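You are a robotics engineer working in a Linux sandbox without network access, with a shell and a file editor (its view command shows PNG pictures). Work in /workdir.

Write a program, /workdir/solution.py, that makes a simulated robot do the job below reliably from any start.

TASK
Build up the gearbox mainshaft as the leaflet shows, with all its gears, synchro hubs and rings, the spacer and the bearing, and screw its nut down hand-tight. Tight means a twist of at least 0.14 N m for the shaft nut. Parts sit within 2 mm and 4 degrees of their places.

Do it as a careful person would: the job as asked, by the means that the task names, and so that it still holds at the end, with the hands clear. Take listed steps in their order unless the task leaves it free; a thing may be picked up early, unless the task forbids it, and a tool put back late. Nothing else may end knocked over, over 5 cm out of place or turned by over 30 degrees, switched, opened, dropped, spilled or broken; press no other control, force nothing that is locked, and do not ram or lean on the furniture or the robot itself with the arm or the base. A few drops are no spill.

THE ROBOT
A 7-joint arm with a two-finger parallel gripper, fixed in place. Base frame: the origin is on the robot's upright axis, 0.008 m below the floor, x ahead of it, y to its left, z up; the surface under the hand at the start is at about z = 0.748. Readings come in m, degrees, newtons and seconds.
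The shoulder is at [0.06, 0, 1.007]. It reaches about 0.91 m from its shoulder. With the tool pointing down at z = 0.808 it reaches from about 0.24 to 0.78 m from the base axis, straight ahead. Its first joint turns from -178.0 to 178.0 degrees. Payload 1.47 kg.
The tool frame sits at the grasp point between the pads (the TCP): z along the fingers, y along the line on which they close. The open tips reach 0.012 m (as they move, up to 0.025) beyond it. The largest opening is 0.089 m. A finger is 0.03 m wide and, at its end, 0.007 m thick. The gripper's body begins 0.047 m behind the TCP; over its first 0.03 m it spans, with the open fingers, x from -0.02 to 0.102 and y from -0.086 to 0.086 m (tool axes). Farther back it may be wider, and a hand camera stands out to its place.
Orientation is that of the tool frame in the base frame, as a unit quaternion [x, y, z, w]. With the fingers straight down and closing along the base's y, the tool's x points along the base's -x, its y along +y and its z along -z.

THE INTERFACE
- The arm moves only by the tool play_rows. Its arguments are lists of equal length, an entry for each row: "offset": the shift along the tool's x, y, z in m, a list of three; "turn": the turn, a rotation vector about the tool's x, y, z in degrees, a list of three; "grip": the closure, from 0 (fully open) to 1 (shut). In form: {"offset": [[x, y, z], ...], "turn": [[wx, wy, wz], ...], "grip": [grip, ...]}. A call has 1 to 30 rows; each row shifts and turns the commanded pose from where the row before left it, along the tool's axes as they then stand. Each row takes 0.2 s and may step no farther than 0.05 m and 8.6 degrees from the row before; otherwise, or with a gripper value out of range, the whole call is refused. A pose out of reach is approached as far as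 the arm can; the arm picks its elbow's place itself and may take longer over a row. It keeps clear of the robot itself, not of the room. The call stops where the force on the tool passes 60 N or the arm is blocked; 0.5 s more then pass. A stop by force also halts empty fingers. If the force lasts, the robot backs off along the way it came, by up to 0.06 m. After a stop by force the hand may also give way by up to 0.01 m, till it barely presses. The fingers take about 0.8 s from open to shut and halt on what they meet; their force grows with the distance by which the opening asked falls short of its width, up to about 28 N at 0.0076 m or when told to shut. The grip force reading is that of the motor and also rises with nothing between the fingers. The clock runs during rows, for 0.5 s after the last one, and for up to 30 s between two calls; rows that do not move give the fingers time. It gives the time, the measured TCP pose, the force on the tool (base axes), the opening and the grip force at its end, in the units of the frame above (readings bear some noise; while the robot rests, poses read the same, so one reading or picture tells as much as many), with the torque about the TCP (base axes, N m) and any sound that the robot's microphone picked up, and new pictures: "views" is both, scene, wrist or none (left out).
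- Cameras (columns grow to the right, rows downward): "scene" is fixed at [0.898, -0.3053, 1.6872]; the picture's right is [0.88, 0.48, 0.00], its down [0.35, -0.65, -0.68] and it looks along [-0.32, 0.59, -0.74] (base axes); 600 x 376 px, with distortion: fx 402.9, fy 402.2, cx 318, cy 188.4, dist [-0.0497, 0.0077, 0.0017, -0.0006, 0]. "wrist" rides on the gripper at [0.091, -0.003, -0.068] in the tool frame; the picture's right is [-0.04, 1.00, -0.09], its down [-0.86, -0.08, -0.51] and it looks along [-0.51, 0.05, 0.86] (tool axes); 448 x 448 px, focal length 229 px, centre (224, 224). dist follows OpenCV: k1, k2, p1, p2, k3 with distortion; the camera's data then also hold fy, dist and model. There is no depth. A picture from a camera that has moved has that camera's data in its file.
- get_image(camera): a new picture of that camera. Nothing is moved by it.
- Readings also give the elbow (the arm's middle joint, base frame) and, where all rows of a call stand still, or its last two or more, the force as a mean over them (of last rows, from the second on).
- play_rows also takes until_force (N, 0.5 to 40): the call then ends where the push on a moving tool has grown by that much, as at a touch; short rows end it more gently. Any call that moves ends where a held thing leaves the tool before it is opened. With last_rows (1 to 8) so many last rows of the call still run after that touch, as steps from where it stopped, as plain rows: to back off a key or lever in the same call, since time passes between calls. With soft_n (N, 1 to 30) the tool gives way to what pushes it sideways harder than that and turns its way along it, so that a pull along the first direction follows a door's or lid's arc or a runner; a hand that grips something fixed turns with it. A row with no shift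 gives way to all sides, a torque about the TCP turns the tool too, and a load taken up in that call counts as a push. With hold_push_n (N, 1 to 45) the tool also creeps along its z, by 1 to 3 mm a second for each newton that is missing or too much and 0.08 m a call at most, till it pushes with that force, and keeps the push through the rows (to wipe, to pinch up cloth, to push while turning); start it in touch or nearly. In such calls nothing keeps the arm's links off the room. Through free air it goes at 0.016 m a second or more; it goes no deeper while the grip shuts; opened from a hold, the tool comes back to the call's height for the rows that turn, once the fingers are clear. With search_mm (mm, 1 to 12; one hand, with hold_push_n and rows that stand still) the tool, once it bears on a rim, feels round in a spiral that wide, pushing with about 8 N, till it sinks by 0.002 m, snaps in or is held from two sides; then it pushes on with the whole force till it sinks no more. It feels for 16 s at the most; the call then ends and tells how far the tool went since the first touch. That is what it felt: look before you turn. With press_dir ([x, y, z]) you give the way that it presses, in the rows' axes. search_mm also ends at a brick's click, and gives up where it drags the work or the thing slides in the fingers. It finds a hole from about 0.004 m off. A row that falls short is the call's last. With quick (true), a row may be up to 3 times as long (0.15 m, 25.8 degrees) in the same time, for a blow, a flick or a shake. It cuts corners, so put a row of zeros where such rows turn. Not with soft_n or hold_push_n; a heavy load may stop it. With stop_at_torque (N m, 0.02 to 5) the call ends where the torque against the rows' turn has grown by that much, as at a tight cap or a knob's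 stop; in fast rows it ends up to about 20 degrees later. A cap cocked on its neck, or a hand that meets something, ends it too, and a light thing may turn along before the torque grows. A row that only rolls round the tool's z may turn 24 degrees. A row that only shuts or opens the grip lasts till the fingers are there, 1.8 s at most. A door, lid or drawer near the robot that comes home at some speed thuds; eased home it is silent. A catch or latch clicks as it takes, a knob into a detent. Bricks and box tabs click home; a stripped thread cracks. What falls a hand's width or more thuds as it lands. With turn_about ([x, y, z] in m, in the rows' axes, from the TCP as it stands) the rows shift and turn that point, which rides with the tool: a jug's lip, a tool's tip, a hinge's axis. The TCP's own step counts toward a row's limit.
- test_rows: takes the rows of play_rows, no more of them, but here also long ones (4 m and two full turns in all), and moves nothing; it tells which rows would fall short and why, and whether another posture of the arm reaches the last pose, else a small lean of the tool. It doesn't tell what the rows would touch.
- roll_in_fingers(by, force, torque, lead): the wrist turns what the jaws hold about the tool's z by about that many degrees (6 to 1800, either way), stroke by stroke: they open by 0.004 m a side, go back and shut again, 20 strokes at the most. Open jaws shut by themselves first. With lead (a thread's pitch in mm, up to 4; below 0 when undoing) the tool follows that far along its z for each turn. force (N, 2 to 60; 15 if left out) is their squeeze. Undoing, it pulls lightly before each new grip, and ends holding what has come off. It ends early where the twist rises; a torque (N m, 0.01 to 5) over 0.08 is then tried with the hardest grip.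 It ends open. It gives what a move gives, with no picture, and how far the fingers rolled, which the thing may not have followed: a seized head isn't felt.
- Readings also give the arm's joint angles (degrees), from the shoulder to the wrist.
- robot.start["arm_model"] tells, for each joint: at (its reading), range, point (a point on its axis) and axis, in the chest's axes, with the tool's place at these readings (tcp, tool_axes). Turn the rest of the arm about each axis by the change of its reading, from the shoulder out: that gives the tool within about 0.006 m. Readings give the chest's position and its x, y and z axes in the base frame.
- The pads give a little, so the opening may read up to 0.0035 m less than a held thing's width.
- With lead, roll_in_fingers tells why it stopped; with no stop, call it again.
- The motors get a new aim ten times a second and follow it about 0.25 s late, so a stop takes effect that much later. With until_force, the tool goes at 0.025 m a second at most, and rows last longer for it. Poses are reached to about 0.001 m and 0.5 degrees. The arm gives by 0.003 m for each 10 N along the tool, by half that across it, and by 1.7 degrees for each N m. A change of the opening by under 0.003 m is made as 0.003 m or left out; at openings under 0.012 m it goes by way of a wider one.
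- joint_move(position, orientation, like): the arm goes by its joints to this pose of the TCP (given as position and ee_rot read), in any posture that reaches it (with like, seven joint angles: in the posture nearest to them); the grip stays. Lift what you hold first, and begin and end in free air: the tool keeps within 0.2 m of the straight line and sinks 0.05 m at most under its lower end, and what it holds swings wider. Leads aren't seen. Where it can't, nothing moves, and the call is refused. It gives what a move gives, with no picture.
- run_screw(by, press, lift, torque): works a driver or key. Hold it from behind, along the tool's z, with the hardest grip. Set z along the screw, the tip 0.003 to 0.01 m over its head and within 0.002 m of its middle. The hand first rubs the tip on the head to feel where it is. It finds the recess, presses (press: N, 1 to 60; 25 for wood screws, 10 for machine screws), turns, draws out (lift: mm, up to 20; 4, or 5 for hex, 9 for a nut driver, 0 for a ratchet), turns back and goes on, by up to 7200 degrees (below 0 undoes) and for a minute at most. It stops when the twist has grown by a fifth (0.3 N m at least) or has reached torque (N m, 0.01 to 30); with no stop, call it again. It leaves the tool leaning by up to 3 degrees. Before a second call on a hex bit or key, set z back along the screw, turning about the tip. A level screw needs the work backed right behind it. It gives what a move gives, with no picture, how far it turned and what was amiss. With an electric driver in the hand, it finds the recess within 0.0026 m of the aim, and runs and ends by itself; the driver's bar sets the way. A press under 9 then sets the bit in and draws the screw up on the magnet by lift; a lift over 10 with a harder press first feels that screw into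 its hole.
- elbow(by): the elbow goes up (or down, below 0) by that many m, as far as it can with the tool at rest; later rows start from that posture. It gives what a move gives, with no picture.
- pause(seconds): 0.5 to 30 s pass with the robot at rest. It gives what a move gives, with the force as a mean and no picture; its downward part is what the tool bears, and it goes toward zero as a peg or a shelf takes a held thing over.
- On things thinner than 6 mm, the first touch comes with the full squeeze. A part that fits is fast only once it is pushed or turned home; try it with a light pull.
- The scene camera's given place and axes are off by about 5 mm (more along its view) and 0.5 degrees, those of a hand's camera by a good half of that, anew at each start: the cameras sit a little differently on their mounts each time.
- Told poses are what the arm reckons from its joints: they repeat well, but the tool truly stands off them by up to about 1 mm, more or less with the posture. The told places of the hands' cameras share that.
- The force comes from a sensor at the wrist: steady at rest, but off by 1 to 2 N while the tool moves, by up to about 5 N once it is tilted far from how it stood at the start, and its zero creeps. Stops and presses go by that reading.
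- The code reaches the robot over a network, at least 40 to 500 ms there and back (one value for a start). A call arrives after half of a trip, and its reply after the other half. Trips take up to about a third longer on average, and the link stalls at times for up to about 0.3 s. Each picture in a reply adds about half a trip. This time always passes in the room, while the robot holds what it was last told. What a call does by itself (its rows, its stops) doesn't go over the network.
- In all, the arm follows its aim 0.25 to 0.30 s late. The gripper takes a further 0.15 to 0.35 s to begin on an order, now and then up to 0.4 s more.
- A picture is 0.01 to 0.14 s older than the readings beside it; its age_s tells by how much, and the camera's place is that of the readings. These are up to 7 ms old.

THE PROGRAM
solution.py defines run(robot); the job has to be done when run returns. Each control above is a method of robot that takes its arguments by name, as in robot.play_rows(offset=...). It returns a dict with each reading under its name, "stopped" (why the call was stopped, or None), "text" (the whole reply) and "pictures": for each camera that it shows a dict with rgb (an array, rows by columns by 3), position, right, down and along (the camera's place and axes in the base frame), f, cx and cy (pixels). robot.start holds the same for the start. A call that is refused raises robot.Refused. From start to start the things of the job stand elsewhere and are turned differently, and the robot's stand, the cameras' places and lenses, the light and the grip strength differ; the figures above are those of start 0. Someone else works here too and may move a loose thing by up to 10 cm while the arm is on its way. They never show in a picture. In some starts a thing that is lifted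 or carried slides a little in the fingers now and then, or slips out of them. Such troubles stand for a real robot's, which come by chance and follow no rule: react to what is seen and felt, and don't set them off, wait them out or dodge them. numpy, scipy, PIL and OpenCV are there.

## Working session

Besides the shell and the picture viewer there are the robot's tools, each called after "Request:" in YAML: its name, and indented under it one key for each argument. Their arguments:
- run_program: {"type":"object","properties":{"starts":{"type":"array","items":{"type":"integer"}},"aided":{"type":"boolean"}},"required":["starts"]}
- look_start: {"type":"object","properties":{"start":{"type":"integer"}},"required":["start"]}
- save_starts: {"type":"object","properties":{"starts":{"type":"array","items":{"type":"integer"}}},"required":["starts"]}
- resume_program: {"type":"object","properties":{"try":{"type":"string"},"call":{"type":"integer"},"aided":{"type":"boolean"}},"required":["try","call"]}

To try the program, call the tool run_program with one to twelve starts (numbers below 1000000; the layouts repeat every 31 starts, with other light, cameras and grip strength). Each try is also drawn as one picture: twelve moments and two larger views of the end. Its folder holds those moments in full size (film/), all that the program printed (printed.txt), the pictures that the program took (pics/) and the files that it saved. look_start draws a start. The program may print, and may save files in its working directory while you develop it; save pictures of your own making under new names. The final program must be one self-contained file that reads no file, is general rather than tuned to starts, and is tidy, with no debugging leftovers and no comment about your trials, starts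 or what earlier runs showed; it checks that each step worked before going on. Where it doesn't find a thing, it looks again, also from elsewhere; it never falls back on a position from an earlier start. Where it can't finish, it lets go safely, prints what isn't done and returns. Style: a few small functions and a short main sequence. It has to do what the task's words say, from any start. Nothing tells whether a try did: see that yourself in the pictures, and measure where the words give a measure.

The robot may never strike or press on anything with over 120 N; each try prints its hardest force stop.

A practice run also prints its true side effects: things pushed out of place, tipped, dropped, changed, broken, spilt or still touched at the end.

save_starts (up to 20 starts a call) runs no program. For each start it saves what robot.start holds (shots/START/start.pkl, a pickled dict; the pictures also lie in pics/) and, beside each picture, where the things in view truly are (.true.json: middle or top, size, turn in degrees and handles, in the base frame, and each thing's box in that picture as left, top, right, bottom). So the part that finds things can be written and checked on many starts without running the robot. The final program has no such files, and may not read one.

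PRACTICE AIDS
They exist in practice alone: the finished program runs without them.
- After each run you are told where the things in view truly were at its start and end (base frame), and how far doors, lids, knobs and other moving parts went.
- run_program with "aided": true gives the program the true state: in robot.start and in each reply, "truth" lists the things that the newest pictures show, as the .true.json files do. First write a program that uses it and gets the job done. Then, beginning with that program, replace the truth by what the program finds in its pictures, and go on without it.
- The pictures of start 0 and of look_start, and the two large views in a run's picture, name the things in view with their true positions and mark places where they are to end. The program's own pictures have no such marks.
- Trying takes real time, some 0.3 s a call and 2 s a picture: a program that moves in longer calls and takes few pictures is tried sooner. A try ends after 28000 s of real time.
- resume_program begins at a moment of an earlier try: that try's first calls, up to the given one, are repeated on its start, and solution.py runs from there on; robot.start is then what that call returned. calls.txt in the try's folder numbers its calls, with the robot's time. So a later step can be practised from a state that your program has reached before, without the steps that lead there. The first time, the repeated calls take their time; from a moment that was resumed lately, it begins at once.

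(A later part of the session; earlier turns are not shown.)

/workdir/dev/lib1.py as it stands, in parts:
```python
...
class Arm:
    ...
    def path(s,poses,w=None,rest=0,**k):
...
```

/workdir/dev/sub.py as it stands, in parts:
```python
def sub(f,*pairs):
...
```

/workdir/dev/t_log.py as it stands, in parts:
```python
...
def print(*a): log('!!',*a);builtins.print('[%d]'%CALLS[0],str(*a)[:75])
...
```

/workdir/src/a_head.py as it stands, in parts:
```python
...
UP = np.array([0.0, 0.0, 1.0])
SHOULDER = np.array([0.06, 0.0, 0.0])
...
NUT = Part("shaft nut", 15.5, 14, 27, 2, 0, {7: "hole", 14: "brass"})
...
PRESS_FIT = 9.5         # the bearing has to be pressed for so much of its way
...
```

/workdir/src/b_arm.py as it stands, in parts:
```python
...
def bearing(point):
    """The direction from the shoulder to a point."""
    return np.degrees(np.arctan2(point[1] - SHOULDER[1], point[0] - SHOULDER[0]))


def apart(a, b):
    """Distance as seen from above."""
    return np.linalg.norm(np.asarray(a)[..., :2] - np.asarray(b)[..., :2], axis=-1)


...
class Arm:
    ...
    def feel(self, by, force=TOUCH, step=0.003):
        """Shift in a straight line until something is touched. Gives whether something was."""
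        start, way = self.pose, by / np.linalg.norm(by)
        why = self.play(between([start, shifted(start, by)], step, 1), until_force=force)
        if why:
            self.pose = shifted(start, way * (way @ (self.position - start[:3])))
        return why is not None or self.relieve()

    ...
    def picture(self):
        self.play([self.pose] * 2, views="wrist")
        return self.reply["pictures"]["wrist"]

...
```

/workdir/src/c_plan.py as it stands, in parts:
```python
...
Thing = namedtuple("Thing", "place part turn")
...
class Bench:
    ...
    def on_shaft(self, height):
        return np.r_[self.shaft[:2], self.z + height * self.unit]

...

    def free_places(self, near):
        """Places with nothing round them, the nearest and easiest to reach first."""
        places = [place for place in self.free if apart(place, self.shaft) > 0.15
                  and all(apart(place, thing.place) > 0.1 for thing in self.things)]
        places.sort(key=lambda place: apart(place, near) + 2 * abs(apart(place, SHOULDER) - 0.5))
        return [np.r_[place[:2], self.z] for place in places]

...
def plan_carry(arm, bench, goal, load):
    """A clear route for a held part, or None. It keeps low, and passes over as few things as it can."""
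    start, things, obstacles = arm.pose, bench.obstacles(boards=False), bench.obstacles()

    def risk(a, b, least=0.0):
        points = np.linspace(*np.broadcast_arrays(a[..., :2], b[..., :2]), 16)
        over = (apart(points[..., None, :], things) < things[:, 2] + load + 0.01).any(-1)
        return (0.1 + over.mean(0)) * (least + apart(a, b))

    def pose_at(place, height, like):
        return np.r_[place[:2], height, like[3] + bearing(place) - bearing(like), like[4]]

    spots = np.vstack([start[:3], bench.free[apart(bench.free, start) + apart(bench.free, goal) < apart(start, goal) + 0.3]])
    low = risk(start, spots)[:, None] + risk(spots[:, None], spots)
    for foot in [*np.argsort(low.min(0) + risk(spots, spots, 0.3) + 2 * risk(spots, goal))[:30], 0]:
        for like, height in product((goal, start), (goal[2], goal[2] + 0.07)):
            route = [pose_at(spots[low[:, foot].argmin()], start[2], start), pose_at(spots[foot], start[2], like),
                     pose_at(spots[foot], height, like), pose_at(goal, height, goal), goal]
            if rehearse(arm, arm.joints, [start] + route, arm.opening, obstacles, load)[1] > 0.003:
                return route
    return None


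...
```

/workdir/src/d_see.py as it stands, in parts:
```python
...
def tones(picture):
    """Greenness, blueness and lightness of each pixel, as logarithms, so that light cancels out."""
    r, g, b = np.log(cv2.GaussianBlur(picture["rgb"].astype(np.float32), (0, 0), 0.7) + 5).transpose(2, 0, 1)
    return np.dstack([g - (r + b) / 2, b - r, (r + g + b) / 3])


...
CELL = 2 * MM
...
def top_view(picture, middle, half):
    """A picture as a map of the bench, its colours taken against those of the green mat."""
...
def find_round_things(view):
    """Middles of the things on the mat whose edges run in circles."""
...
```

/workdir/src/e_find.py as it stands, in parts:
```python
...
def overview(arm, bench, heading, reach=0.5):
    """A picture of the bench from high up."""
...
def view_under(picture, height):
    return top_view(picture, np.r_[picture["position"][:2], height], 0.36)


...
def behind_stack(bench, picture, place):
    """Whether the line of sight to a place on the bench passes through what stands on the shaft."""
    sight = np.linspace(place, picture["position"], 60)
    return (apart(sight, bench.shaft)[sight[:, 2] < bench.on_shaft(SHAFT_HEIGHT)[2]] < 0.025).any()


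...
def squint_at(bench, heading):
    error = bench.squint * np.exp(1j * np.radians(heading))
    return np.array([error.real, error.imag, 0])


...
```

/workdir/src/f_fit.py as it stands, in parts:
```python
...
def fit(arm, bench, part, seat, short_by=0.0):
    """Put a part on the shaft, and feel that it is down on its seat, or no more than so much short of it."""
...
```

```bash
cd /workdir && cat src/e_find.py src/f_fit.py
```

```text
# ---------------------------------------------------------------- finding things

def overview(arm, bench, heading, reach=0.5):
    """A picture of the bench from high up."""
    place = SHOULDER + reach * level(heading) + (bench.z + TRAVEL + 0.015) * UP
    travel(arm, bench, np.r_[place, heading, -20], [heading, 0, 0, 80, 0, 60, 0])
    if arm.width < OPEN:
        arm.jaws(OPEN)
    return arm.picture()


def view_under(picture, height):
    return top_view(picture, np.r_[picture["position"][:2], height], 0.36)


def find_stand(arm, bench):
    """Look along the bench, from where the hand is outward, until the stand is right below."""
    start = bearing(arm.position)
    for heading in sorted(range(-100, 101, 25), key=lambda heading: abs(heading - start)):
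        sure, place = find_plate(view_under(overview(arm, bench, heading), bench.z))
        if sure > 0.3:
            picture = overview(arm, bench, bearing(place), np.clip(apart(place, SHOULDER) - 0.06, 0.35, 0.58))
            sure, bench.shaft = find_plate(view_under(picture, bench.z))
            if sure > 0.35:
                return
    raise Trouble("the shaft's stand is not to be seen")


def behind_stack(bench, picture, place):
    """Whether the line of sight to a place on the bench passes through what stands on the shaft."""
    sight = np.linspace(place, picture["position"], 60)
    return (apart(sight, bench.shaft)[sight[:, 2] < bench.on_shaft(SHAFT_HEIGHT)[2]] < 0.025).any()


def map_bench(bench, pictures):
    """Note the mat's free places and far border. Gives the places of the round things on it."""
    middle = np.r_[bench.shaft[:2], bench.z]
    views = [top_view(picture, middle, 0.75) for picture in pictures]
    points = views[0].points
    pieces, _ = ndimage.label(ndimage.binary_opening(np.any([view.mat for view in views], axis=0), iterations=3))
    mat = np.isin(pieces, pieces[(apart(points, middle) < 0.12) & (pieces > 0)])
    inside = points[mat]
    inside = inside[np.argsort(apart(inside, SHOULDER))]
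    front, back = (row[np.unique(np.round(bearing(row.T) / 1.5), return_index=True)[1]] for row in (inside, inside[::-1]))
    outline = np.vstack([front, back[::-1]])[:, :2].astype(np.float32)
    bench.fence = back[apart(back, middle) > 0.12]
    bench.free = np.array([place for place in points[::20, ::20].reshape(-1, 3)
                           if cv2.pointPolygonTest(outline, tuple(place[:2]), True) > 0.07])
    sights = [(apart(place, picture["position"]), np.r_[place[:2], bench.z]) for picture in pictures
              for place in find_round_things(view_under(picture, bench.z + 0.012))
              if not behind_stack(bench, picture, place)]
    places = []
    for _, place in sorted(sights, key=lambda sight: sight[0]):
        cell = np.unravel_index(apart(points, place).argmin(), mat.shape)
        bare = any(view.mat[cell[0] - 9:cell[0] + 10, cell[1] - 9:cell[1] + 10].all()
                   and view.tones[cell[0] - 9:cell[0] + 10, cell[1] - 9:cell[1] + 10, 2].std() < 0.08 for view in views)
        if not bare and all(apart(place, other) > 0.03 for other in places):
            places.append(place)
    return places


def survey(arm, bench, reach=0.5):
    """Look over the whole bench, and note the things that are new."""
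    headings = bearing(bench.shaft) + np.array([-48, -24, 0, 24, 48])
    places = map_bench(bench, [overview(arm, bench, heading, reach) for heading in headings])
    known = [thing for thing in bench.things if thing.part]
    bench.things = known + [Thing(place, None, 0) for place in places
                            if all(apart(thing.place, place) > 0.025 for thing in known)]


def squint_at(bench, heading):
    error = bench.squint * np.exp(1j * np.radians(heading))
    return np.array([error.real, error.imag, 0])


def plan_look(arm, bench, place, asides=(0, 40, -40, 70, -70, 100, -100, 130, -130, 160, -160), looks=LOOKS):
    """A clear approach that puts the camera right over a place, or None."""
    for (height, lean), aside in product(looks, asides):
        pose = np.r_[place[:2], bench.z + height, bearing(place) + aside, lean]
        pose = shifted(pose, -axes(pose) @ arm.camera + squint_at(bench, pose[3]))
        approach = plan_approach(arm, bench, pose, OPEN)
        if approach and approach.room > 0.008:
            return approach
    return None


def look_closely(arm, bench, approach):
    """The thing under the camera at an approach's end, or None."""
    come_down(arm, bench, approach, OPEN)
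    arm.move(approach.route[2])
    picture = arm.picture()
    picture = dict(picture, position=picture["position"] - squint_at(bench, arm.pose[3]))
    below = np.r_[picture["position"][:2], bench.z + 0.016]
    place = min(find_round_things(top_view(picture, below, 0.15)), key=lambda place: apart(place, below), default=None)
    if place is None or apart(place, below) > 0.045 or behind_stack(bench, picture, place):
        return None
    return recognise(picture, centre(picture, place), bench.unit)


def inspect(arm, bench, place, within):
    """Look at what lies near a place until the camera is over it within a distance, and note it."""
    for _ in range(3):
        approach = plan_look(arm, bench, place)
        if approach is None:
            return None
        thing = look_closely(arm, bench, approach)
        bench.forget(place)
        if thing is None:
            return None
        bench.forget(thing.place)
        bench.things.append(thing)
        if apart(thing.place, place) < within:
            return thing
        place = thing.place
    return None


def measure_squint(arm, bench):
    """See one part with the hand turned two ways: the difference gives the camera's error."""
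    for thing in sorted(bench.things, key=lambda thing: abs(apart(thing.place, SHOULDER) - 0.45)):
        approaches = [plan_look(arm, bench, thing.place, side * np.array([90, 60, 120]), LOOKS[:1]) for side in (1, -1)]
        sights = [look_closely(arm, bench, approach) for approach in approaches if all(approaches)]
        if sights and all(sight and sight.part for sight in sights) and apart(sights[0].place, sights[1].place) < 0.02:
            turns = [np.exp(1j * np.radians(approach.route[2][3])) for approach in approaches]
            bench.squint = (sights[0].place - sights[1].place) @ [1, 1j, 0] / (turns[0] - turns[1])
            return
    raise Trouble("no part can be seen from two sides")


def take_stock(arm, bench):
    """Find a place for each part that is still needed, looking again from other places for the missing."""
    for round_, reach in enumerate((None, 0.56, 0.42, 0.5, 0.6)):
        if round_ == 3:
            bench.things = []
        if reach:
            survey(arm, bench, reach)
        for place in sorted((thing.place for thing in bench.things if not thing.part), key=bearing):
            inspect(arm, bench, place, 0.012)
        if not bench.missing():
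            return
    raise Trouble("not to be found: " + ", ".join(bench.missing()))


def locate(arm, bench, part):
    """Where exactly a part lies now."""
    for _ in range(4):
        if bench.missing():
            take_stock(arm, bench)
        places = [thing.place for thing in bench.things if thing.part is part]
        thing = inspect(arm, bench, places[-1], 0.003)
        if thing and thing.part is part:
            return thing
    raise Trouble(f"the {part.name} is not to be seen well")


def feel_bench(arm, bench):
    """Touch the bench on a free place near the stand."""
    for place in bench.free_places(near=bench.shaft):
        for aside in (110, -110):
            pose = corners_at(place + 0.02 * UP, bearing(place) + aside, CARRY_LEAN, 0.05)
            approach = plan_approach(arm, bench, shifted(pose, -0.02 * UP), 0.05)
            if approach and approach.room > 0.02:
                come_down(arm, bench, approach, 0.05)
                if not arm.feel(-0.09 * UP):
                    raise Trouble("the bench is not to be felt")
                bench.z = arm.corner_height()
                return
    raise Trouble("there is no free place on the bench")


def astride(bench, height, side, width, lean=CARRY_LEAN):
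    """The leaning pose, on the left (1) or right (-1), with the fingers' corners astride the shaft."""
    return corners_at(bench.on_shaft(height), bearing(bench.shaft) + 120 * side, lean, width)


def lean_over_shaft(arm, bench, side, width):
    pose = astride(bench, SHAFT_HEIGHT + 40, side, width)
    high = np.r_[pose[:2], bench.z + TRAVEL, pose[3:]]
    travel(arm, bench, high, [bearing(pose) + 15 * side, 0, 0, 100, -45 * side, 65, -95 * side])
    arm.jaws(width)
    arm.settle(pose)


def stand_over_shaft(arm, bench, width):
    outward = bearing(bench.shaft)
    travel(arm, bench, np.r_[bench.shaft[:2], bench.z + TRAVEL - 0.04, outward, 0], [outward, 20, 0, 60, 0, 100, 0])
    arm.jaws(width)


def feel_axis(arm, bench, side):
    """Touch the shaft with either finger. Gives the direction, and the axis's place along it."""
    lean_over_shaft(arm, bench, side, 0.06)
    across, sides = axes(arm.pose)[:, 1], []
    arm.move(shifted(arm.pose, -0.003 * level(arm.pose[3])))
    if arm.feel(-78 * bench.unit * UP, step=0.005):
        raise Trouble("the fingers do not pass the shaft")
    start = arm.pose
    for sign in (1, -1):
        if not arm.feel(0.04 * sign * across):
            raise Trouble("the shaft is not to be felt")
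        sides.append(arm.position @ across)
        arm.move(start)
    bench.shaft = bench.shaft + (np.mean(sides) - bench.shaft @ across) * across
    return across[:2], np.mean(sides)


def feel_shaft(arm, bench):
    """Feel the shaft's height, which gives the scale of all parts, and its axis."""
    stand_over_shaft(arm, bench, 0)
    if not arm.feel(-0.1 * UP, step=0.004):
        raise Trouble("the shaft's tip is not to be felt")
    bench.unit = (arm.corner_height() - bench.z) / SHAFT_HEIGHT
    directions, places = zip(*[feel_axis(arm, bench, side) for side in (1, -1)])
    bench.shaft = np.r_[np.linalg.solve(directions, places), bench.z]


# ---------------------------------------------------------------- taking and carrying parts

def finger_level(arm, bench):
    """The height of the fingers' corners, in mm of the drawing."""
    return (arm.corner_height() - bench.z) / bench.unit


def holding(arm):
    """Whether the jaws, once at rest, are shut on something."""
    if arm.width == 0:
        arm.jaws(0)
    return arm.width == 0 and arm.opening > 0.008


def holds_well(arm, bench, part):
    return -0.0045 < arm.opening - part.hold * bench.unit < 0.0025


def plan_grip(arm, bench, thing, lean):
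    """The best approach for taking a thing with the hand leaning so, or None."""
    part, outward = thing.part, bearing(thing.place)
    width, point = part.hold * bench.unit + SPARE, np.r_[thing.place[:2], bench.z + part.hold_at * bench.unit]
    asides = (thing.turn - outward) % 60 + np.arange(-240, 180, 60 if part is NUT and lean == 0 else 15)
    approaches = [plan_approach(arm, bench, corners_at(point, outward + aside, lean, width), width, but=point)
                  for aside in asides[np.abs(asides) < 170]]
    return max(filter(None, approaches), key=comfort, default=None)


def grip(arm, bench, part, point):
    """Shut the jaws on a part, so that their corners end on either side of a point."""
    arm.settle(corners_at(point, *arm.pose[3:], part.hold * bench.unit))
    arm.jaws(0)
    log('  width %.1f' % (arm.opening / bench.unit))
    if not holds_well(arm, bench, part):
        arm.jaws(part.hold * bench.unit + SPARE)
        raise Trouble(f"the jaws missed the {part.name}")


def pick(arm, bench, thing, approach):
    """Take a thing and lift it over the others. Gives how far over its underside it is held."""
    part = thing.part
    come_down(arm, bench, approach, part.hold * bench.unit + SPARE)
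    arm.settle(approach.route[1])
    arm.feel(-(LIFT + 0.0015) * UP)
    held_at = finger_level(arm, bench) + 0.5
    log('pick', part.name, 'r %.2f aside %.0f lean %.0f room %.0f corner %.1f' % (apart(thing.place, SHOULDER), arm.pose[3] - bearing(thing.place), arm.pose[4], approach.room / MM, held_at - part.hold_at), arm.reply['stopped'] is not None)
    if held_at > part.hold_at + 3.5:
        raise Trouble(f"the fingers met something over the {part.name}")
    grip(arm, bench, part, np.r_[thing.place[:2], bench.z + held_at * bench.unit])
    bench.forget(thing.place)
    arm.move(approach.route[1], step=0.015)
    return held_at


def set_down(arm, bench, part):
    """Put the held part on a free place where it is easy to take."""
    for place in bench.free_places(near=arm.pose):
        heading = arm.pose[3] + bearing(place) - bearing(arm.pose)
        thing = Thing(place, part, heading)
        over = corners_at(place + (LIFT + part.hold_at * bench.unit) * UP, heading, arm.pose[4], arm.opening)
        route = (plan_approach(arm, bench, shifted(over, -LIFT * UP), arm.opening + SPARE)
                 and plan_grip(arm, bench, thing, part.lean) and plan_carry(arm, bench, over, part.radius * bench.unit))
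        if route:
            log('  set down at', place)
            arm.move(*route)
            arm.feel(-(LIFT + 0.02) * UP)
            arm.jaws(arm.opening + SPARE)
            bench.things.append(thing)
            return
    raise Trouble(f"there is no free place for the {part.name}")


def move_aside(arm, bench, thing):
    """Take an awkwardly placed thing whichever way the hand can, and put it on a free place."""
    approaches = [plan_grip(arm, bench, thing, lean) for lean in (-10, -25, -40, 10, 25, 40)]
    if not any(approaches):
        raise Trouble(f"the hand cannot get at the {thing.part.name}")
    pick(arm, bench, thing, max(filter(None, approaches), key=comfort))
    set_down(arm, bench, thing.part)


def clear_pockets(arm, bench):
    """Move the parts that the growing stack would shut in."""
    later = copy(bench)
    for thing in list(bench.things):
        later.things, later.to_do = [], STACK[-1:]
        if thing.part and not any(plan_grip(arm, later, thing, lean) for lean in (thing.part.lean, -10, -25, -40)):
            try:
                log('POCKET', thing.part.name)
                seen = inspect(arm, bench, thing.place, 0.003)
                if seen and seen.part is thing.part:
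                    move_aside(arm, bench, seen)
            except (Trouble, arm.robot.Refused) as trouble:
                print(f"{thing.part.name}: {trouble}")
                let_go(arm, bench, thing.part)


def fetch(arm, bench, part):
    """Bring a part over the shaft's tip. Gives how far over its underside it is held."""
    thing = locate(arm, bench, part)
    if not plan_grip(arm, bench, thing, part.lean):
        move_aside(arm, bench, thing)
        thing = locate(arm, bench, part)
    approach = plan_grip(arm, bench, thing, part.lean)
    if approach is None:
        raise Trouble(f"the hand cannot get at the {part.name}")
    held_at = pick(arm, bench, thing, approach)
    side = 0 if part is NUT else 1 if arm.joints[6] < 0 else -1
    over = astride(bench, SHAFT_HEIGHT + held_at + 15, side, arm.opening, part.lean)
    route = plan_carry(arm, bench, over, part.radius * bench.unit)
    log('  route', route and [apart(arm.pose, over), apart(route[0], over), apart(route[1], over), route[2][2] - over[2]])
    arm.move(*route or [approach.route[0], np.r_[over[:2], bench.z + TRAVEL, over[3:]]])
    arm.settle(over)
    log.held(arm, bench, part, held_at)
    return held_at


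# ---------------------------------------------------------------- building up the shaft

def slide_down(arm, bench, part, goal):
    """Lead the held part down until the fingers are at a level; shift it at edges, turn it at splines."""
    turn, shift, last = 6, 0, np.inf
    for count in range(20):
        arm.feel((goal - 5 - finger_level(arm, bench)) * bench.unit * UP, force=min(7 + count, 11))
        height, heading = finger_level(arm, bench), arm.pose[3]
        log('  stop %.1f heading %.1f shift %d w %.1f' % (height - goal, heading, shift, arm.opening / bench.unit), np.array(arm.reply['contact_force']))
        if height < goal + 2.5 or not holds_well(arm, bench, part) or shift == -5:
            return
        if part in (BLACK, SILVER) and height < goal + 25:
            if height > last + 0.5:
                turn = -np.sign(turn) * max(0.6 * abs(turn), 1.5)
            heading += turn
        elif height > last - 5 or count == 0:
            shift = -shift if shift > 0 else 1 - shift
        last = height
        point = bench.on_shaft(height + 3) + shift * MM * level(heading)
        arm.move(shifted(arm.pose, 0.003 * UP), corners_at(point, heading, arm.pose[4], arm.opening))


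def let_go(arm, bench, part):
    """Open the jaws if the part is on the shaft; if it isn't, put it back on the bench."""
    if not around_shaft(arm, bench, part) and holding(arm):
        arm.move(shifted(arm.pose, 0.02 * UP))
        set_down(arm, bench, part)
    else:
        arm.jaws(part.hold * bench.unit + SPARE)


def around_shaft(arm, bench, part):
    return apart(arm.position, bench.shaft) < 0.015 and finger_level(arm, bench) < SHAFT_HEIGHT + part.hold_at - 3


def feel_part(arm, bench, part, seat):
    """Touch the top of the stack. Gives the height of the part's underside, if that is the part."""
    width = (38 if part in (RED, RING) else 32) * bench.unit
    if around_shaft(arm, bench, part):
        over = bench.on_shaft(finger_level(arm, bench) - part.hold_at + part.height + 10)
        arm.move(corners_at(over, *arm.pose[3:], width))
        arm.jaws(width)
    else:
        lean_over_shaft(arm, bench, 1, width)
    arm.feel((seat + part.height - 8 - finger_level(arm, bench)) * bench.unit * UP, force=6)
    return finger_level(arm, bench) - part.height


def fit(arm, bench, part, seat, short_by=0.0):
    """Put a part on the shaft, and feel that it is down on its seat, or no more than so much short of it."""
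    height = 0
    for _ in range(7):
        try:
            if height > seat:
                held_at = part.hold_at + 1
                arm.move(shifted(arm.pose, 0.003 * UP))
                arm.jaws(part.hold * bench.unit + SPARE)
                grip(arm, bench, part, bench.on_shaft(height + held_at))
            else:
                held_at = fetch(arm, bench, part)
            slide_down(arm, bench, part, seat + short_by + held_at)
        except (Trouble, arm.robot.Refused) as trouble:
            print(f"{part.name}: {trouble}")
        let_go(arm, bench, part)
        height = feel_part(arm, bench, part, seat)
        log('  top off by %.1f' % (height - seat))
        if -1.4 < height - seat < short_by + 1.4:
            return
    raise Trouble(f"the {part.name} did not get to its seat")


def press_bearing(arm, bench, seat):
    """Push the bearing home by its inner race, with the hand upright."""
    stand_over_shaft(arm, bench, 23 * bench.unit)
    arm.feel(-0.1 * UP)
    for step in (0.0015, 0.003, 0.005):
        arm.feel(-0.044 * UP, force=40, step=step)
        log('  pressed %.1f' % (finger_level(arm, bench) - BEARING.height - seat), arm.opening)
        if abs(finger_level(arm, bench) - BEARING.height - seat) < 1.2:
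            return
    raise Trouble("the bearing does not go home")


def turn_nut(arm, bench):
    """Turn the nut, which the jaws stand round, until it stops. Gives whether the twist stopped it."""
    for _ in range(7):
        arm.adopt(arm.robot.roll_in_fingers(by=720, force=20, torque=TIGHT, lead=PITCH))
        arm.width, why = arm.opening, arm.reply["stopped"]
        log('  rolled', arm.reply['fingers rolled'], '%.1f' % finger_level(arm, bench), why)
        if why:
            return "torque" in why
    return False


def screw_nut(arm, bench, seat):
    """Set the nut on the thread and tighten it, and feel that it is all the way down."""
    height = 0
    for _ in range(5):
        tight = False
        try:
            if height > seat - 1:
                arm.move(shifted(arm.pose, 0.005 * UP))
                arm.jaws(2 * NUT.radius * bench.unit + SPARE)
                arm.settle(corners_at(bench.on_shaft(height + 3), arm.pose[3], 0, NUT.hold * bench.unit))
            else:
                slide_down(arm, bench, NUT, SHAFT_HEIGHT - 6 + fetch(arm, bench, NUT))
            tight = (height or around_shaft(arm, bench, NUT)) and turn_nut(arm, bench)
        except (Trouble, arm.robot.Refused) as trouble:
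            print(f"{NUT.name}: {trouble}")
        if holding(arm):
            let_go(arm, bench, NUT)
        stand_over_shaft(arm, bench, 21 * bench.unit)
        arm.feel(-0.11 * UP)
        height = finger_level(arm, bench) - NUT.height
        log('  top off by %.1f' % (height - seat))
        if tight and abs(height - seat) < 1:
            return
    raise Trouble("the nut did not get tight on its seat")


def build(arm, bench):
    find_stand(arm, bench)
    survey(arm, bench)
    feel_bench(arm, bench)
    feel_shaft(arm, bench)
    measure_squint(arm, bench)
    take_stock(arm, bench)
    clear_pockets(arm, bench)
    for part, seat in STACK:
        if part is NUT:
            screw_nut(arm, bench, seat)
        elif part is BEARING:
            fit(arm, bench, part, seat + PRESS_FIT)
            press_bearing(arm, bench, seat)
        else:
            fit(arm, bench, part, seat)
        bench.to_do.pop(0)
    rise(arm, bench)
```

```bash
cd /workdir && cat dev/mk.sh dev/lint.py dev/sub.py dev/t_log.py dev/t_one.py dev/mkresume.py dev/d0.py dev/sheet.py; ls runs | tail -20; ls runs/020_start4
```

```text
cat src/*.py dev/t_log.py dev/t_one.py > solution.py && python3 dev/lint.py
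import ast,builtins,sys,symtable
src=open('solution.py').read();top=symtable.symtable(src,'s','exec')
defined={s.get_name() for s in top.get_symbols() if s.is_assigned() or s.is_imported() or s.is_namespace()}|set(dir(builtins));used=set()
def walk(t):
    for s in t.get_symbols():
        if s.is_global() and s.is_referenced():
            used.add(s.get_name())
            if s.get_name() not in defined: print('UNDEFINED',s.get_name(),'in',t.get_name())
    for c in t.get_children(): walk(c)
walk(top);print('unused:',defined-used-set(dir(builtins))-{'run'},'lines',src.count('\n'),'long',[i+1 for i,l in enumerate(src.split('\n')) if len(l)>120 and 'log(' not in l])
def sub(f,*pairs):
    s=open(f).read()
    for a,b in pairs:
        if isinstance(a,tuple):
            i=s.index(a[0]);j=s.index(a[1],i) if a[1] else len(s);s=s[:i]+b+s[j:]
        else:
            assert s.count(a)==1,(f,a,s.count(a));s=s.replace(a,b)
    open(f,'w').write(s)
import builtins,pickle,time
LOG=open('log.txt','w');CALLS=[0]
def log(*a): builtins.print('[%d]'%CALLS[0],*[np.array(x) if isinstance(x,list) else x for x in a],file=LOG,flush=True)
def print(*a): log('!!',*a);builtins.print('[%d]'%CALLS[0],str(*a)[:75])
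def _held(arm,bench,part,held_at):
    if 'truth' not in arm.robot.start: return
    arm.picture();T=[t for t in arm.reply['truth'] if t['centre'][2]>bench.z+.2 and t['size'][2]<.1]
    for t in arm.reply['truth']:
        if t['size'][2]>.1 and t['name'] not in CALLS: CALLS.append(t['name']);log('BOARD',t)
    t=max(T,key=lambda t:t['centre'][2],default=None)
    if t:
        d=np.array(t['centre'])-bench.on_shaft(finger_level(arm,bench)-held_at+part.height/2)
        log('  HELD along %.1f across %.1f up %.1f tilt %s'%(d@level(arm.pose[3])/MM,d@level(arm.pose[3]-90)/MM,d[2]/MM,t['tilt']))
log.held=_held
class Counting:
    def __init__(s,r): s.r=r;s.start=r.start;s.Refused=r.Refused
    def __getattr__(s,n):
        def f(**k):
            try: r=getattr(s.r,n)(**k)
            except s.Refused as e: log('REFUSED',n,e);raise
            CALLS[0]+=1
            if r['stopped'] and 'as much as was asked' not in r['stopped']: log('STOP',r['stopped'][:110],np.array(r['position']))
            for key in r:
                if 'sound' in key or 'heard' in key: log('SOUND',r[key])
            return r
        return f
def run(robot):
    np.set_printoptions(precision=3,suppress=True,linewidth=200)
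    arm,bench=Arm(Counting(robot)),Bench();t0=time.time()
    try:
        build(arm,bench);print('DONE %.0fs'%(time.time()-t0))
    except Trouble as e: print('FAILED '+str(e))
    finally:
        log(bench.z,bench.unit,bench.shaft,bench.squint)
        pickle.dump(bench.__dict__|{"start":robot.start,"to_do":len(bench.to_do),"things":[(t.place,t.part and t.part.name,t.turn) for t in bench.things]},open('bench.pkl','wb'))
import sys,pickle,glob,numpy as np
from scipy.spatial.transform import Rotation
np.set_printoptions(threshold=10**6,precision=6,linewidth=10**5)
run,h=sys.argv[1:3];b=pickle.load(open(run+'/bench.pkl','rb'));s=int(run.split('start')[1].split('_')[0])
import os
if 'start' in b: st=b.pop('start')
else: st=pickle.load(open(f'shots/{s}/start.pkl','rb'))
st={k:st[k] for k in('arm_model','chest position','position','ee_rot','joint angles','gripper_width')}|{'pictures':{'wrist':{'position':np.array(st['pictures']['wrist']['position'])}}}
src=''.join(open(f).read() for f in sorted(glob.glob('src/*.py')))
src+=f'''
from numpy import array
{open('dev/t_log.py').read()}
def restore(robot):
    np.set_printoptions(precision=3,suppress=True,linewidth=200)
    class R: start={st!r}
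    arm=Arm(R);arm.robot=Counting(robot);arm.pose[3]=bearing(robot.start['position']);arm.adopt(robot.start)
    arm.width=0 if robot.start['finger_force']>8 else robot.start['gripper_width']
    bench=Bench();bench.__dict__.update({b!r})
    bench.to_do=STACK[-bench.to_do:] if bench.to_do else STACK[-1:]
    bench.things=[Thing(p,next((q for q in PARTS if q.name==n),None),t) for p,n,t in bench.things]
    return arm,bench
'''+open(h).read()
open('solution.py','w').write(src)
import sys,glob,pickle,json;sys.path.insert(0,'dev')
import numpy as np,cv2
from sheet import sheet
from v1 import truth
np.set_printoptions(precision=4,suppress=True,linewidth=200)
exec(''.join(open(f).read() for f in sorted(glob.glob('src/*.py'))))
def datas():
    for f in sorted(glob.glob('runs/01[23]_start*/data.pkl')):
        s=int(f.split('start')[1].split('/')[0]);yield s,pickle.load(open(f,'rb'))
def looks():
    out=[]
    for s,d in datas():
        T=truth(s)
        for l in d['looks']:
            t=min(T,key=lambda t:apart(t['centre'],l[1]))
            name=t['name'] if apart(t['centre'],l[1])<.012 else 'none'
            out.append(dict(s=s,pic=l[0],place=l[1],z=l[2],unit=l[3],heading=l[4],name=name,t=t))
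    return out
def restore(run):
    b=pickle.load(open(f'runs/{run}/bench.pkl','rb'))
    class R: start=b.pop('start')
    arm=Arm(R);bench=Bench();bench.__dict__.update(b);bench.to_do=STACK[-max(1,b['to_do']):]
    bench.things=[Thing(p,next((q for q in PARTS if q.name==n),None),t) for p,n,t in b['things']]
    return arm,bench
import cv2,sys,numpy as np
def sheet(files,cols,out,scale=1):
    ims=[cv2.imread(f) if isinstance(f,str) else f for f in files]
    ims=[cv2.resize(i,None,fx=scale,fy=scale,interpolation=cv2.INTER_CUBIC if scale>=1 else cv2.INTER_AREA) for i in ims]
    h=max(i.shape[0] for i in ims);w=max(i.shape[1] for i in ims)
    rows=(len(ims)+cols-1)//cols
    S=np.zeros((rows*h,cols*w,3),np.uint8)
    for k,i in enumerate(ims):
        S[k//cols*h:k//cols*h+i.shape[0],k%cols*w:k%cols*w+i.shape[1]]=i
    cv2.imwrite(out,S)
if __name__=='__main__':
    sheet(sys.argv[4:],int(sys.argv[1]),sys.argv[3],float(sys.argv[2]))
013_start5
013_start6
013_start8
013_start9
014_start0
014_start5
015_start0
015_start5
016_start0
016_start5
017_start5
018_start5
019_start5
020_start0
020_start10
020_start2
020_start4
020_start6
020_start7
021_start2
bench.pkl
calls.txt
film
film.png
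log.txt
pics
printed.txt
solution.py
```

View /workdir/start0/pics/000_scene.png

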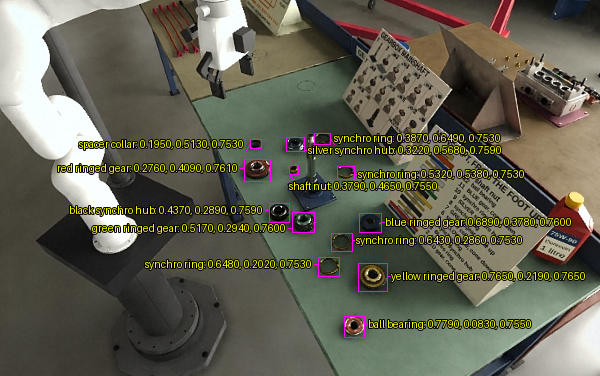

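```bash
cd /workdir && cat dev/p4.py; cat runs/021_start2/log.txt | head -40; nproc; free -g
```

```text
exec(open('dev/d0.py').read())
import time
class R: pass
key={'red':0,'yel':1,'gre':2,'blu':3,'bla':4,'sil':5,'syn':6,'spa':7,'bal':8,'sha':9}
out=[]
for s,d in list(datas())[:9]:
    R.start=pickle.load(open(f'shots/{s}/start.pkl','rb'));arm=Arm(R);b=Bench();b.__dict__.update(d['bench']);n=len(map_bench(b,d['pics']))
    b.things=[]
    for t in truth(s): b.forget(t['centre']);b.things.append(Thing(np.array(t['centre']),PARTS[key[t['name'][:3]]],t['yaw']))
    o=bearing(b.shaft);u,v=level(o),level(o+90)
    im=np.full((330,520,3),255,np.uint8);px=lambda p:(int(260-(p[:3]-b.shaft)@v*450),int(170-(p[:3]-b.shaft)@u*450))
    for f in b.fence: cv2.circle(im,px(f),2,(0,0,0),-1)
    for f in b.free: cv2.circle(im,px(f),1,(255,0,0),-1)
    for t in b.things: cv2.circle(im,px(t.place),int(t.part.radius*.45),(0,0,0))
    cv2.circle(im,px(b.shaft),28,(200,0,0));cv2.putText(im,f'{s} n={n}',(4,320),0,.5,(0,0,0));ts=[]
    for k,(part,seat) in enumerate(STACK):
        b.to_do=STACK[k:];t=[t for t in b.things if t.part is part][-1];a=plan_grip(arm,b,t,part.lean);b.forget(t.place)
        cv2.putText(im,str(k) if a else 'X',(px(t.place)[0]-6,px(t.place)[1]+4),0,.4,(0,100,0))
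        if not a: continue
        arm.pose=a.route[1];arm.joints=arm.solve(a.last_joints,arm.pose);arm.opening=part.hold*b.unit
        side=0 if part is NUT else 1 if arm.joints[6]<0 else -1
        t0=time.time();r=plan_carry(arm,b,astride(b,SHAFT_HEIGHT+part.hold_at+15,side,arm.opening,part.lean),part.radius*b.unit);ts.append(time.time()-t0)
        if r:
            cv2.polylines(im,[np.array([px(p) for p in [arm.pose]+r[:2]])],False,(0,0,255));cv2.polylines(im,[np.array([px(p) for p in r[2:]])],False,(255,0,255));cv2.circle(im,px(r[1]),3,(0,0,255),-1)
        else: print('no route',s,part.name,apart(t.place,SHOULDER))
    print(s,np.round(ts,1));out.append(im)
sheet(out,3,'dev/s2.png')
[4] REFUSED joint_move it found no way there; nothing moved
2
               total        used        free      shared  buff/cache   available
Mem:               3           0           3           0           0           3
Swap:              0           0           0
```

```bash
cd /workdir && cat runs/020_start4/log.txt | cut -c1-130 | head -150
```

```text
[133] pick red gear r 0.65 aside -120 lean 42 room 113 corner -0.3 False
[137]   width 43.7
[138]   route [0.406 0.14  0.14  0.   ]
[143]   HELD along 0.3 across 0.6 up -2.0 tilt 0
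[146]   stop 0.4 heading -76.8 shift 0 w 43.7 [ 0.1  1.6 -3.4]
[150]   top off by -0.2
[162] pick synchro ring r 0.58 aside -90 lean 42 room 24 corner 0.5 False
[166]   width 53.9
[167]   route [0.139 0.139 0.139 0.   ]
[171]   HELD along -0.9 across 1.3 up -2.6 tilt 0
[174]   stop 0.3 heading -76.8 shift 0 w 53.9 [1.7 0.3 5.9]
[178]   top off by 0.0
[189] pick black hub r 0.72 aside 135 lean 43 room 45 corner -2.2 False
[193]   width 59.1
[194]   route [0.261 0.14  0.14  0.   ]
[199]   HELD along 1.3 across -0.8 up -0.4 tilt 0
[201]   stop 20.3 heading 163.2 shift 0 w 59.1 [-0.7  0.7 -0.2]
[203]   stop 20.1 heading 169.2 shift 0 w 58.5 [-0.4  1.7 -0.1]
[205]   stop 20.2 heading 175.2 shift 0 w 58.5 [ 0.   1.9 -0.5]
[207]   stop 20.4 heading 181.2 shift 0 w 58.5 [0.5 1.5 0. ]
[209]   stop 19.4 heading 187.2 shift 0 w 58.5 [0.3 2.6 0.1]
[211]   stop 17.9 heading 193.2 shift 0 w 58.5 [0.  3.6 0.2]
[213]   stop 16.3 heading 199.2 shift 0 w 58.5 [ 0.7  3.7 -1.6]
[215]   stop -0.5 heading 205.2 shift 0 w 58.5 [-0.1  3.3  5.3]
[219]   top off by 0.1
[231] pick synchro ring r 0.68 aside -135 lean 42 room 13 corner 0.8 False
[235]   width 53.9
[236]   route [0.123 0.123 0.123 0.   ]
[240]   HELD along -0.9 across 1.3 up -1.6 tilt 0
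[242]   stop 0.4 heading -76.8 shift 0 w 53.9 [1.1 0.6 4.2]
[246]   top off by 0.0
[256] pick yellow gear r 0.52 aside 75 lean 45 room 15 corner -0.2 False
[260]   width 71.4
[261]   route [0.155 0.14  0.14  0.   ]
[266]   HELD along 1.6 across 0.1 up -1.3 tilt 0
[268]   stop -0.3 heading 163.2 shift 0 w 71.4 [ 1.2  2.1 -2.1]
[272]   top off by -1.7
[273] STOP stopped in row 3: the held thing left the tool; the commanded pose is now the measured one [0.481 0.403 0.956]
[273] !! yellow gear: stopped in row 3: the held thing left the tool; the commanded pose is now the measured one
[278]   top off by -0.2
[289] pick spacer collar r 0.79 aside -135 lean 42 room 71 corner 0.9 False
[293]   width 36.9
[294]   route [0.421 0.14  0.14  0.   ]
[297]   HELD along -0.7 across 0.4 up -0.7 tilt 0
[299]   stop -0.9 heading -76.8 shift 0 w 36.9 [1.9 0.  4.5]
[303]   top off by -0.4
[315] pick green gear r 0.68 aside -135 lean 41 room 86 corner 0.7 True
[319]   width 65.3
[320]   route [0.27 0.14 0.14 0.  ]
[325]   HELD along -0.7 across 0.4 up -1.1 tilt 0
[327]   stop -0.6 heading -76.8 shift 0 w 65.3 [ 1.4 -0.7 -2.1]
[331]   top off by 0.1
[341] pick synchro ring r 0.68 aside -135 lean 42 room 22 corner 0.7 False
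[345]   width 53.6
[346]   route [0.384 0.262 0.262 0.   ]
[351]   HELD along 1.0 across 1.8 up -1.8 tilt 0
[353]   stop 0.4 heading -76.8 shift 0 w 53.6 [1.6 0.9 0.6]
[357]   top off by 0.1
[369] pick silver hub r 0.56 aside -90 lean 42 room 68 corner -1.0 False
[373]   width 59.1
[374]   route [0.316 0.228 0.228 0.   ]
[377]   HELD along -0.9 across 1.3 up -2.9 tilt 0
[378]   stop 18.7 heading -76.8 shift 0 w 59.1 [ 1.3  0.2 -0.7]
[380]   stop 20.6 heading -70.8 shift 0 w 59.1 [ 1.2  0.1 -0.6]
[382]   stop 19.4 heading -74.4 shift 0 w 59.1 [ 1.5  0.  -0.9]
[384]   stop 18.4 heading -78.0 shift 0 w 59.1 [ 1.3 -0.1 -0.4]
[386]   stop 17.4 heading -81.6 shift 0 w 59.1 [ 1.3  0.  -0.4]
[388]   stop 0.8 heading -85.2 shift 0 w 59.1 [-1.2 -2.1  3.9]
[392]   top off by 0.4
[402] pick synchro ring r 0.78 aside -135 lean 42 room 58 corner 0.9 False
[406]   width 54.4
[407]   route [0.223 0.14  0.14  0.   ]
[412]   HELD along -0.7 across 0.4 up -1.3 tilt 0
[413]   stop -0.3 heading -76.8 shift 0 w 54.4 [ 1.9  0.1 -0.1]
[417]   top off by 0.7
[429] pick blue gear r 0.47 aside -105 lean 42 room 14 corner -1.4 False
[432]   width 56.9
[433]   route [0.119 0.119 0.119 0.   ]
[438]   HELD along -0.9 across 1.3 up -1.4 tilt 0
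[439]   stop -0.3 heading -76.8 shift 0 w 56.9 [ 1.6 -0.1 -2.6]
[443]   top off by -0.1
[473] pick ball bearing r 0.56 aside -90 lean 42 room 177 corner 0.4 False
[477]   width 45.5
[478]   route [0.28 0.14 0.14 0.  ]
[482]   HELD along -0.9 across 1.3 up -1.4 tilt 0
[483]   stop -0.9 heading -76.8 shift 0 w 45.5 [ 1.4 -0.1 -0.6]
[487]   top off by -0.8
[492]   pressed -0.3 0.0223
[493] !! shaft nut: the arm fell short of its aim
[498]   top off by -14.9
[510] pick shaft nut r 0.78 aside -33 lean -40 room 145 corner -0.6 False
[512]   width 27.1
[513]   set down at [0.258 0.471 0.745]
[528] pick shaft nut r 0.51 aside 27 lean 0 room 133 corner -1.3 False
[532]   width 27.1
[533]   route [0.24 0.14 0.14 0.  ]
[538]   HELD along -0.6 across -0.1 up -2.1 tilt 0
[539]   stop -1.7 heading 43.2 shift 0 w 27.1 [-0.9 -0.9  4.6]
[540]   rolled 720.0 224.4 None
[541]   rolled 720.0 222.3 None
[542] STOP the twist at the wrist rose to the torque asked for [0.488 0.402 0.977]
[542]   rolled 418.0 221.5 the twist at the wrist rose to the torque asked for
[546]   top off by 0.2
[547] !! DONE 856s
[547] 0.7446088408142293 0.0009425104068499815 [0.488 0.401 0.745] (0.002302162693914366-0.004112667162054926j)
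```

```bash
cd /workdir && cat > /tmp/e.py <<'EOF'
import sys;sys.path.insert(0,'dev')
from sub import sub
sub('src/f_fit.py',
 ('fit(arm, bench, part, seat + PRESS_FIT)','fit(arm, bench, part, seat, PRESS_FIT)'),
 ('''    return -0.0045 < arm.opening - part.hold * bench.unit < 0.0025''',
  '''    return -0.0045 < arm.opening - part.hold * bench.unit < (0.005 if part is NUT else 0.0025)'''),
 ('''    arm.feel(-0.1 * UP)
    for step''','''    arm.feel(-0.11 * UP)
    for step'''))
sub('src/e_find.py',
 ('''    front, back = (row[np.unique(np.round(bearing(row.T) / 1.5), return_index=True)[1]] for row in (inside, inside[::-1]))
''','''    front, back = (row[np.unique(bearing(row.T) // 1.5, return_index=True)[1]] for row in (inside, inside[::-1]))
'''),
 ('''    bench.fence = back[apart(back, middle) > 0.12]
''','''    seen = ndimage.binary_erosion(np.any([view.seen for view in views], axis=0), iterations=6)
    columns, rows = np.round((back - points[0, 0])[:, :2] / CELL).astype(int).T
    bench.fence = back[seen[rows, columns] & (apart(back, middle) > 0.12)]
'''))
sub('src/c_plan.py',
 ('''    spots = np.vstack([start[:3], bench.free[apart(bench.free, start) + apart(bench.free, goal) < apart(start, goal) + 0.3]])
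''','''    detour = apart(bench.free, start) + apart(bench.free, goal) - apart(start, goal)
    spots = np.vstack([start[:3], bench.free[detour < 0.3]])
'''))
EOF
python3 /tmp/e.py && sh dev/mk.sh && python3 dev/p4.py
```

```text
unused: set() lines 1010 long [1010]
7 [0.1 0.1 0.4 0.1 0.1 0.2 0.1 0.4 0.1 0.  0.3]
1 [0.4 0.1 0.1 0.1 0.  0.  0.1 0.3 0.1 0.3 0.1 0.1 0.1]
10 [0.1 0.1 0.2 0.  0.1 0.1 0.1 0.1 0.2 0.1 0.  0.1]
11 [0.1 0.  0.2 0.  0.1 0.1 0.1 0.2 0.  0.  0.1 0.1 0.1]
2 [0.2 0.2 0.1 0.  0.1 0.1 0.1 0.7 0.1 0.1 0.2 0.1]
3 [0.2 0.1 0.  1.1 0.2 0.1 0.1 0.3 0.1 0.1 0.3 0.3 0. ]
4 [0.4 0.4 0.2 0.1 0.1 0.4 0.1 0.1 0.1 0.1 0.  0.1]
5 [0.1 0.1 0.2 0.2 1.2 0.1 0.1 0.1 0.1 0.2 0.3 0.2 0.1]
6 [0.2 0.3 0.1 0.1 0.1 0.1 0.1 0.3 0.  0.  0.2 0.1]
```

View /workdir/dev/s2.png

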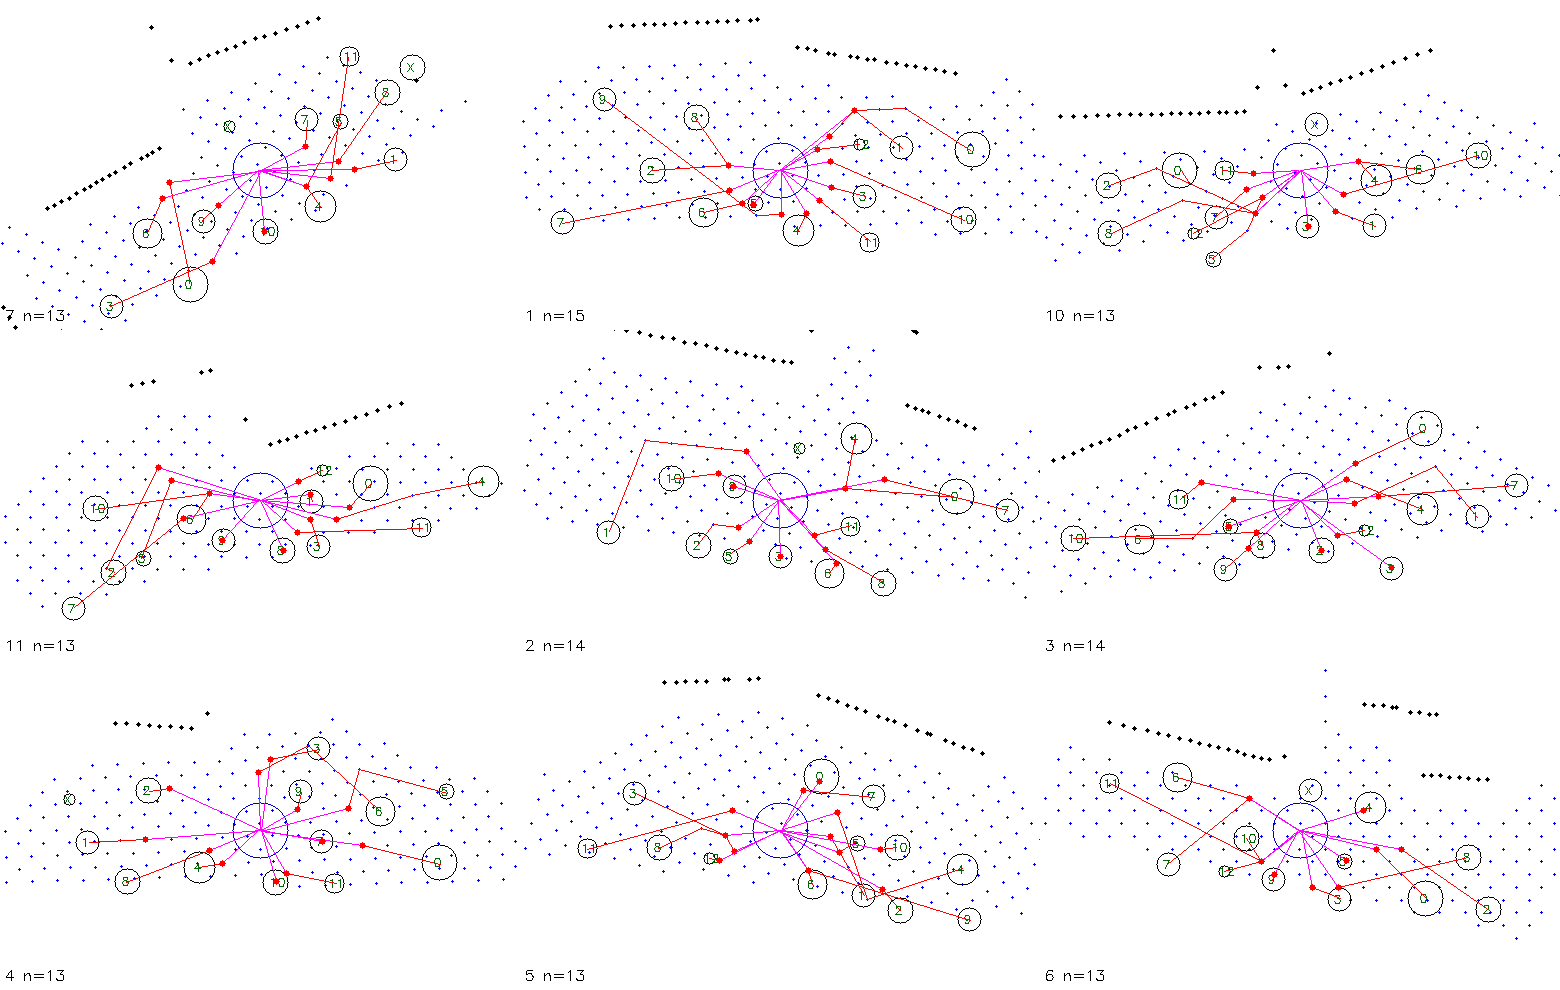

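```bash
cd /workdir && cat > /tmp/e.py <<'EOF'
import sys;sys.path.insert(0,'dev')
from sub import sub
sub('src/e_find.py',
 (('def map_bench(','def squint_at('),'''def is_bare(view, place):
    """Whether a view shows plain mat at a place."""
    patch = apart(view.points, place) < 0.02
    return patch.any() and view.mat[patch].all() and view.tones[patch, 2].std() < 0.08


def note_things(bench, pictures, views):
    """Note the round things in some pictures that are not known yet, each from where it is seen best."""
    sights = [(apart(place, picture["position"]), np.r_[place[:2], bench.z]) for picture in pictures
              for place in find_round_things(view_under(picture, bench.z + 0.012))
              if not behind_stack(bench, picture, place)]
    bench.things = [thing for thing in bench.things if thing.part]
    for _, place in sorted(sights, key=lambda sight: sight[0]):
        if bench.room_at(place) > 0.028 and not any(is_bare(view, place) for view in views):
            bench.things.append(Thing(place, None, 0))


def note_mat(bench, views):
    """Note the mat's free places, and its far border where that is in sight."""
    points = views[0].points
    pieces, _ = ndimage.label(ndimage.binary_opening(np.any([view.mat for view in views], axis=0), iterations=3))
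    mat = points[np.isin(pieces, pieces[(apart(points, bench.shaft) < 0.12) & (pieces > 0)])]
    mat = mat[np.argsort(apart(mat, SHOULDER))]
    front, back = (row[np.unique(bearing(row.T) // 1.5, return_index=True)[1]] for row in (mat, mat[::-1]))
    outline = np.vstack([front, back[::-1]])[:, :2].astype(np.float32)
    bench.free = np.array([place for place in points[::20, ::20].reshape(-1, 3)
                           if cv2.pointPolygonTest(outline, tuple(place[:2]), True) > 0.07])
    seen = ndimage.binary_erosion(np.any([view.seen for view in views], axis=0), iterations=6)
    columns, rows = np.round((back - points[0, 0])[:, :2] / CELL).astype(int).T
    clear = [bench.room_at(place) > 0.05 and apart(place, bench.shaft) > 0.12 for place in back]
    bench.fence = back[seen[rows, columns] & clear]


def survey(arm, bench, reach=0.5):
    """Look over the whole bench."""
    pictures = [overview(arm, bench, bearing(bench.shaft) + aside, reach) for aside in (-48, -24, 0, 24, 48)]
    views = [top_view(picture, bench.on_shaft(0), 0.75) for picture in pictures]
    note_things(bench, pictures, views)
    note_mat(bench, views)


'''))
sub('src/c_plan.py',
 ('''    def free_places(self, near):
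        """Places with nothing round them, the nearest and easiest to reach first."""
        places = [place for place in self.free if apart(place, self.shaft) > 0.15
                  and all(apart(place, thing.place) > 0.1 for thing in self.things)]
''','''    def room_at(self, place):
        """The distance to the nearest loose thing's middle."""
        return min((apart(thing.place, place) for thing in self.things), default=1)

    def free_places(self, near):
        """Places with nothing round them, the nearest and easiest to reach first."""
        places = [place for place in self.free if apart(place, self.shaft) > 0.15 and self.room_at(place) > 0.1]
'''))
sub('dev/p4.py',("n=len(map_bench(b,d['pics']))","vs=[top_view(p,b.on_shaft(0),.75) for p in d['pics']];b.things=[];t0=time.time();note_things(b,d['pics'],vs);note_mat(b,vs);n=len(b.things);print(n,time.time()-t0)"))
EOF
python3 /tmp/e.py && sh dev/mk.sh && python3 dev/p4.py
```

```text
unused: set() lines 1016 long [1016]
13 1.4393603801727295
7 [0.1 0.1 0.1 0.4 0.  0.1 0.2 0.1 0.3 0.1 0.  0.3]
15 1.5593106746673584
1 [0.5 0.1 0.1 0.1 0.  0.  0.1 0.3 0.1 0.3 0.1 0.1 0.1]
13 1.308976411819458
10 [0.1 0.1 0.1 0.  0.  0.1 0.1 0.  0.1 0.1 0.  0.1]
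13 1.3287827968597412
11 [0.1 0.  0.2 0.  0.1 0.1 0.1 0.2 0.  0.  0.1 0.1 0.1]
14 1.4067153930664062
2 [0.2 0.2 0.1 0.  0.1 0.1 0.1 0.7 0.1 0.1 0.1 0.1]
14 1.373971939086914
3 [0.1 0.1 0.  1.  0.1 0.1 0.1 0.3 0.  0.1 0.1 0.3 0. ]
13 1.332899808883667
4 [0.4 0.3 0.2 0.1 0.  0.3 0.1 0.1 0.1 0.1 0.  0.1]
13 1.36299467086792
5 [0.1 0.1 0.2 0.2 1.1 0.1 0.1 0.1 0.1 0.2 0.2 0.2 0.1]
13 1.3253045082092285
6 [0.2 0.3 0.1 0.1 0.1 0.1 0.1 0.2 0.  0.  0.1 0. ]
```

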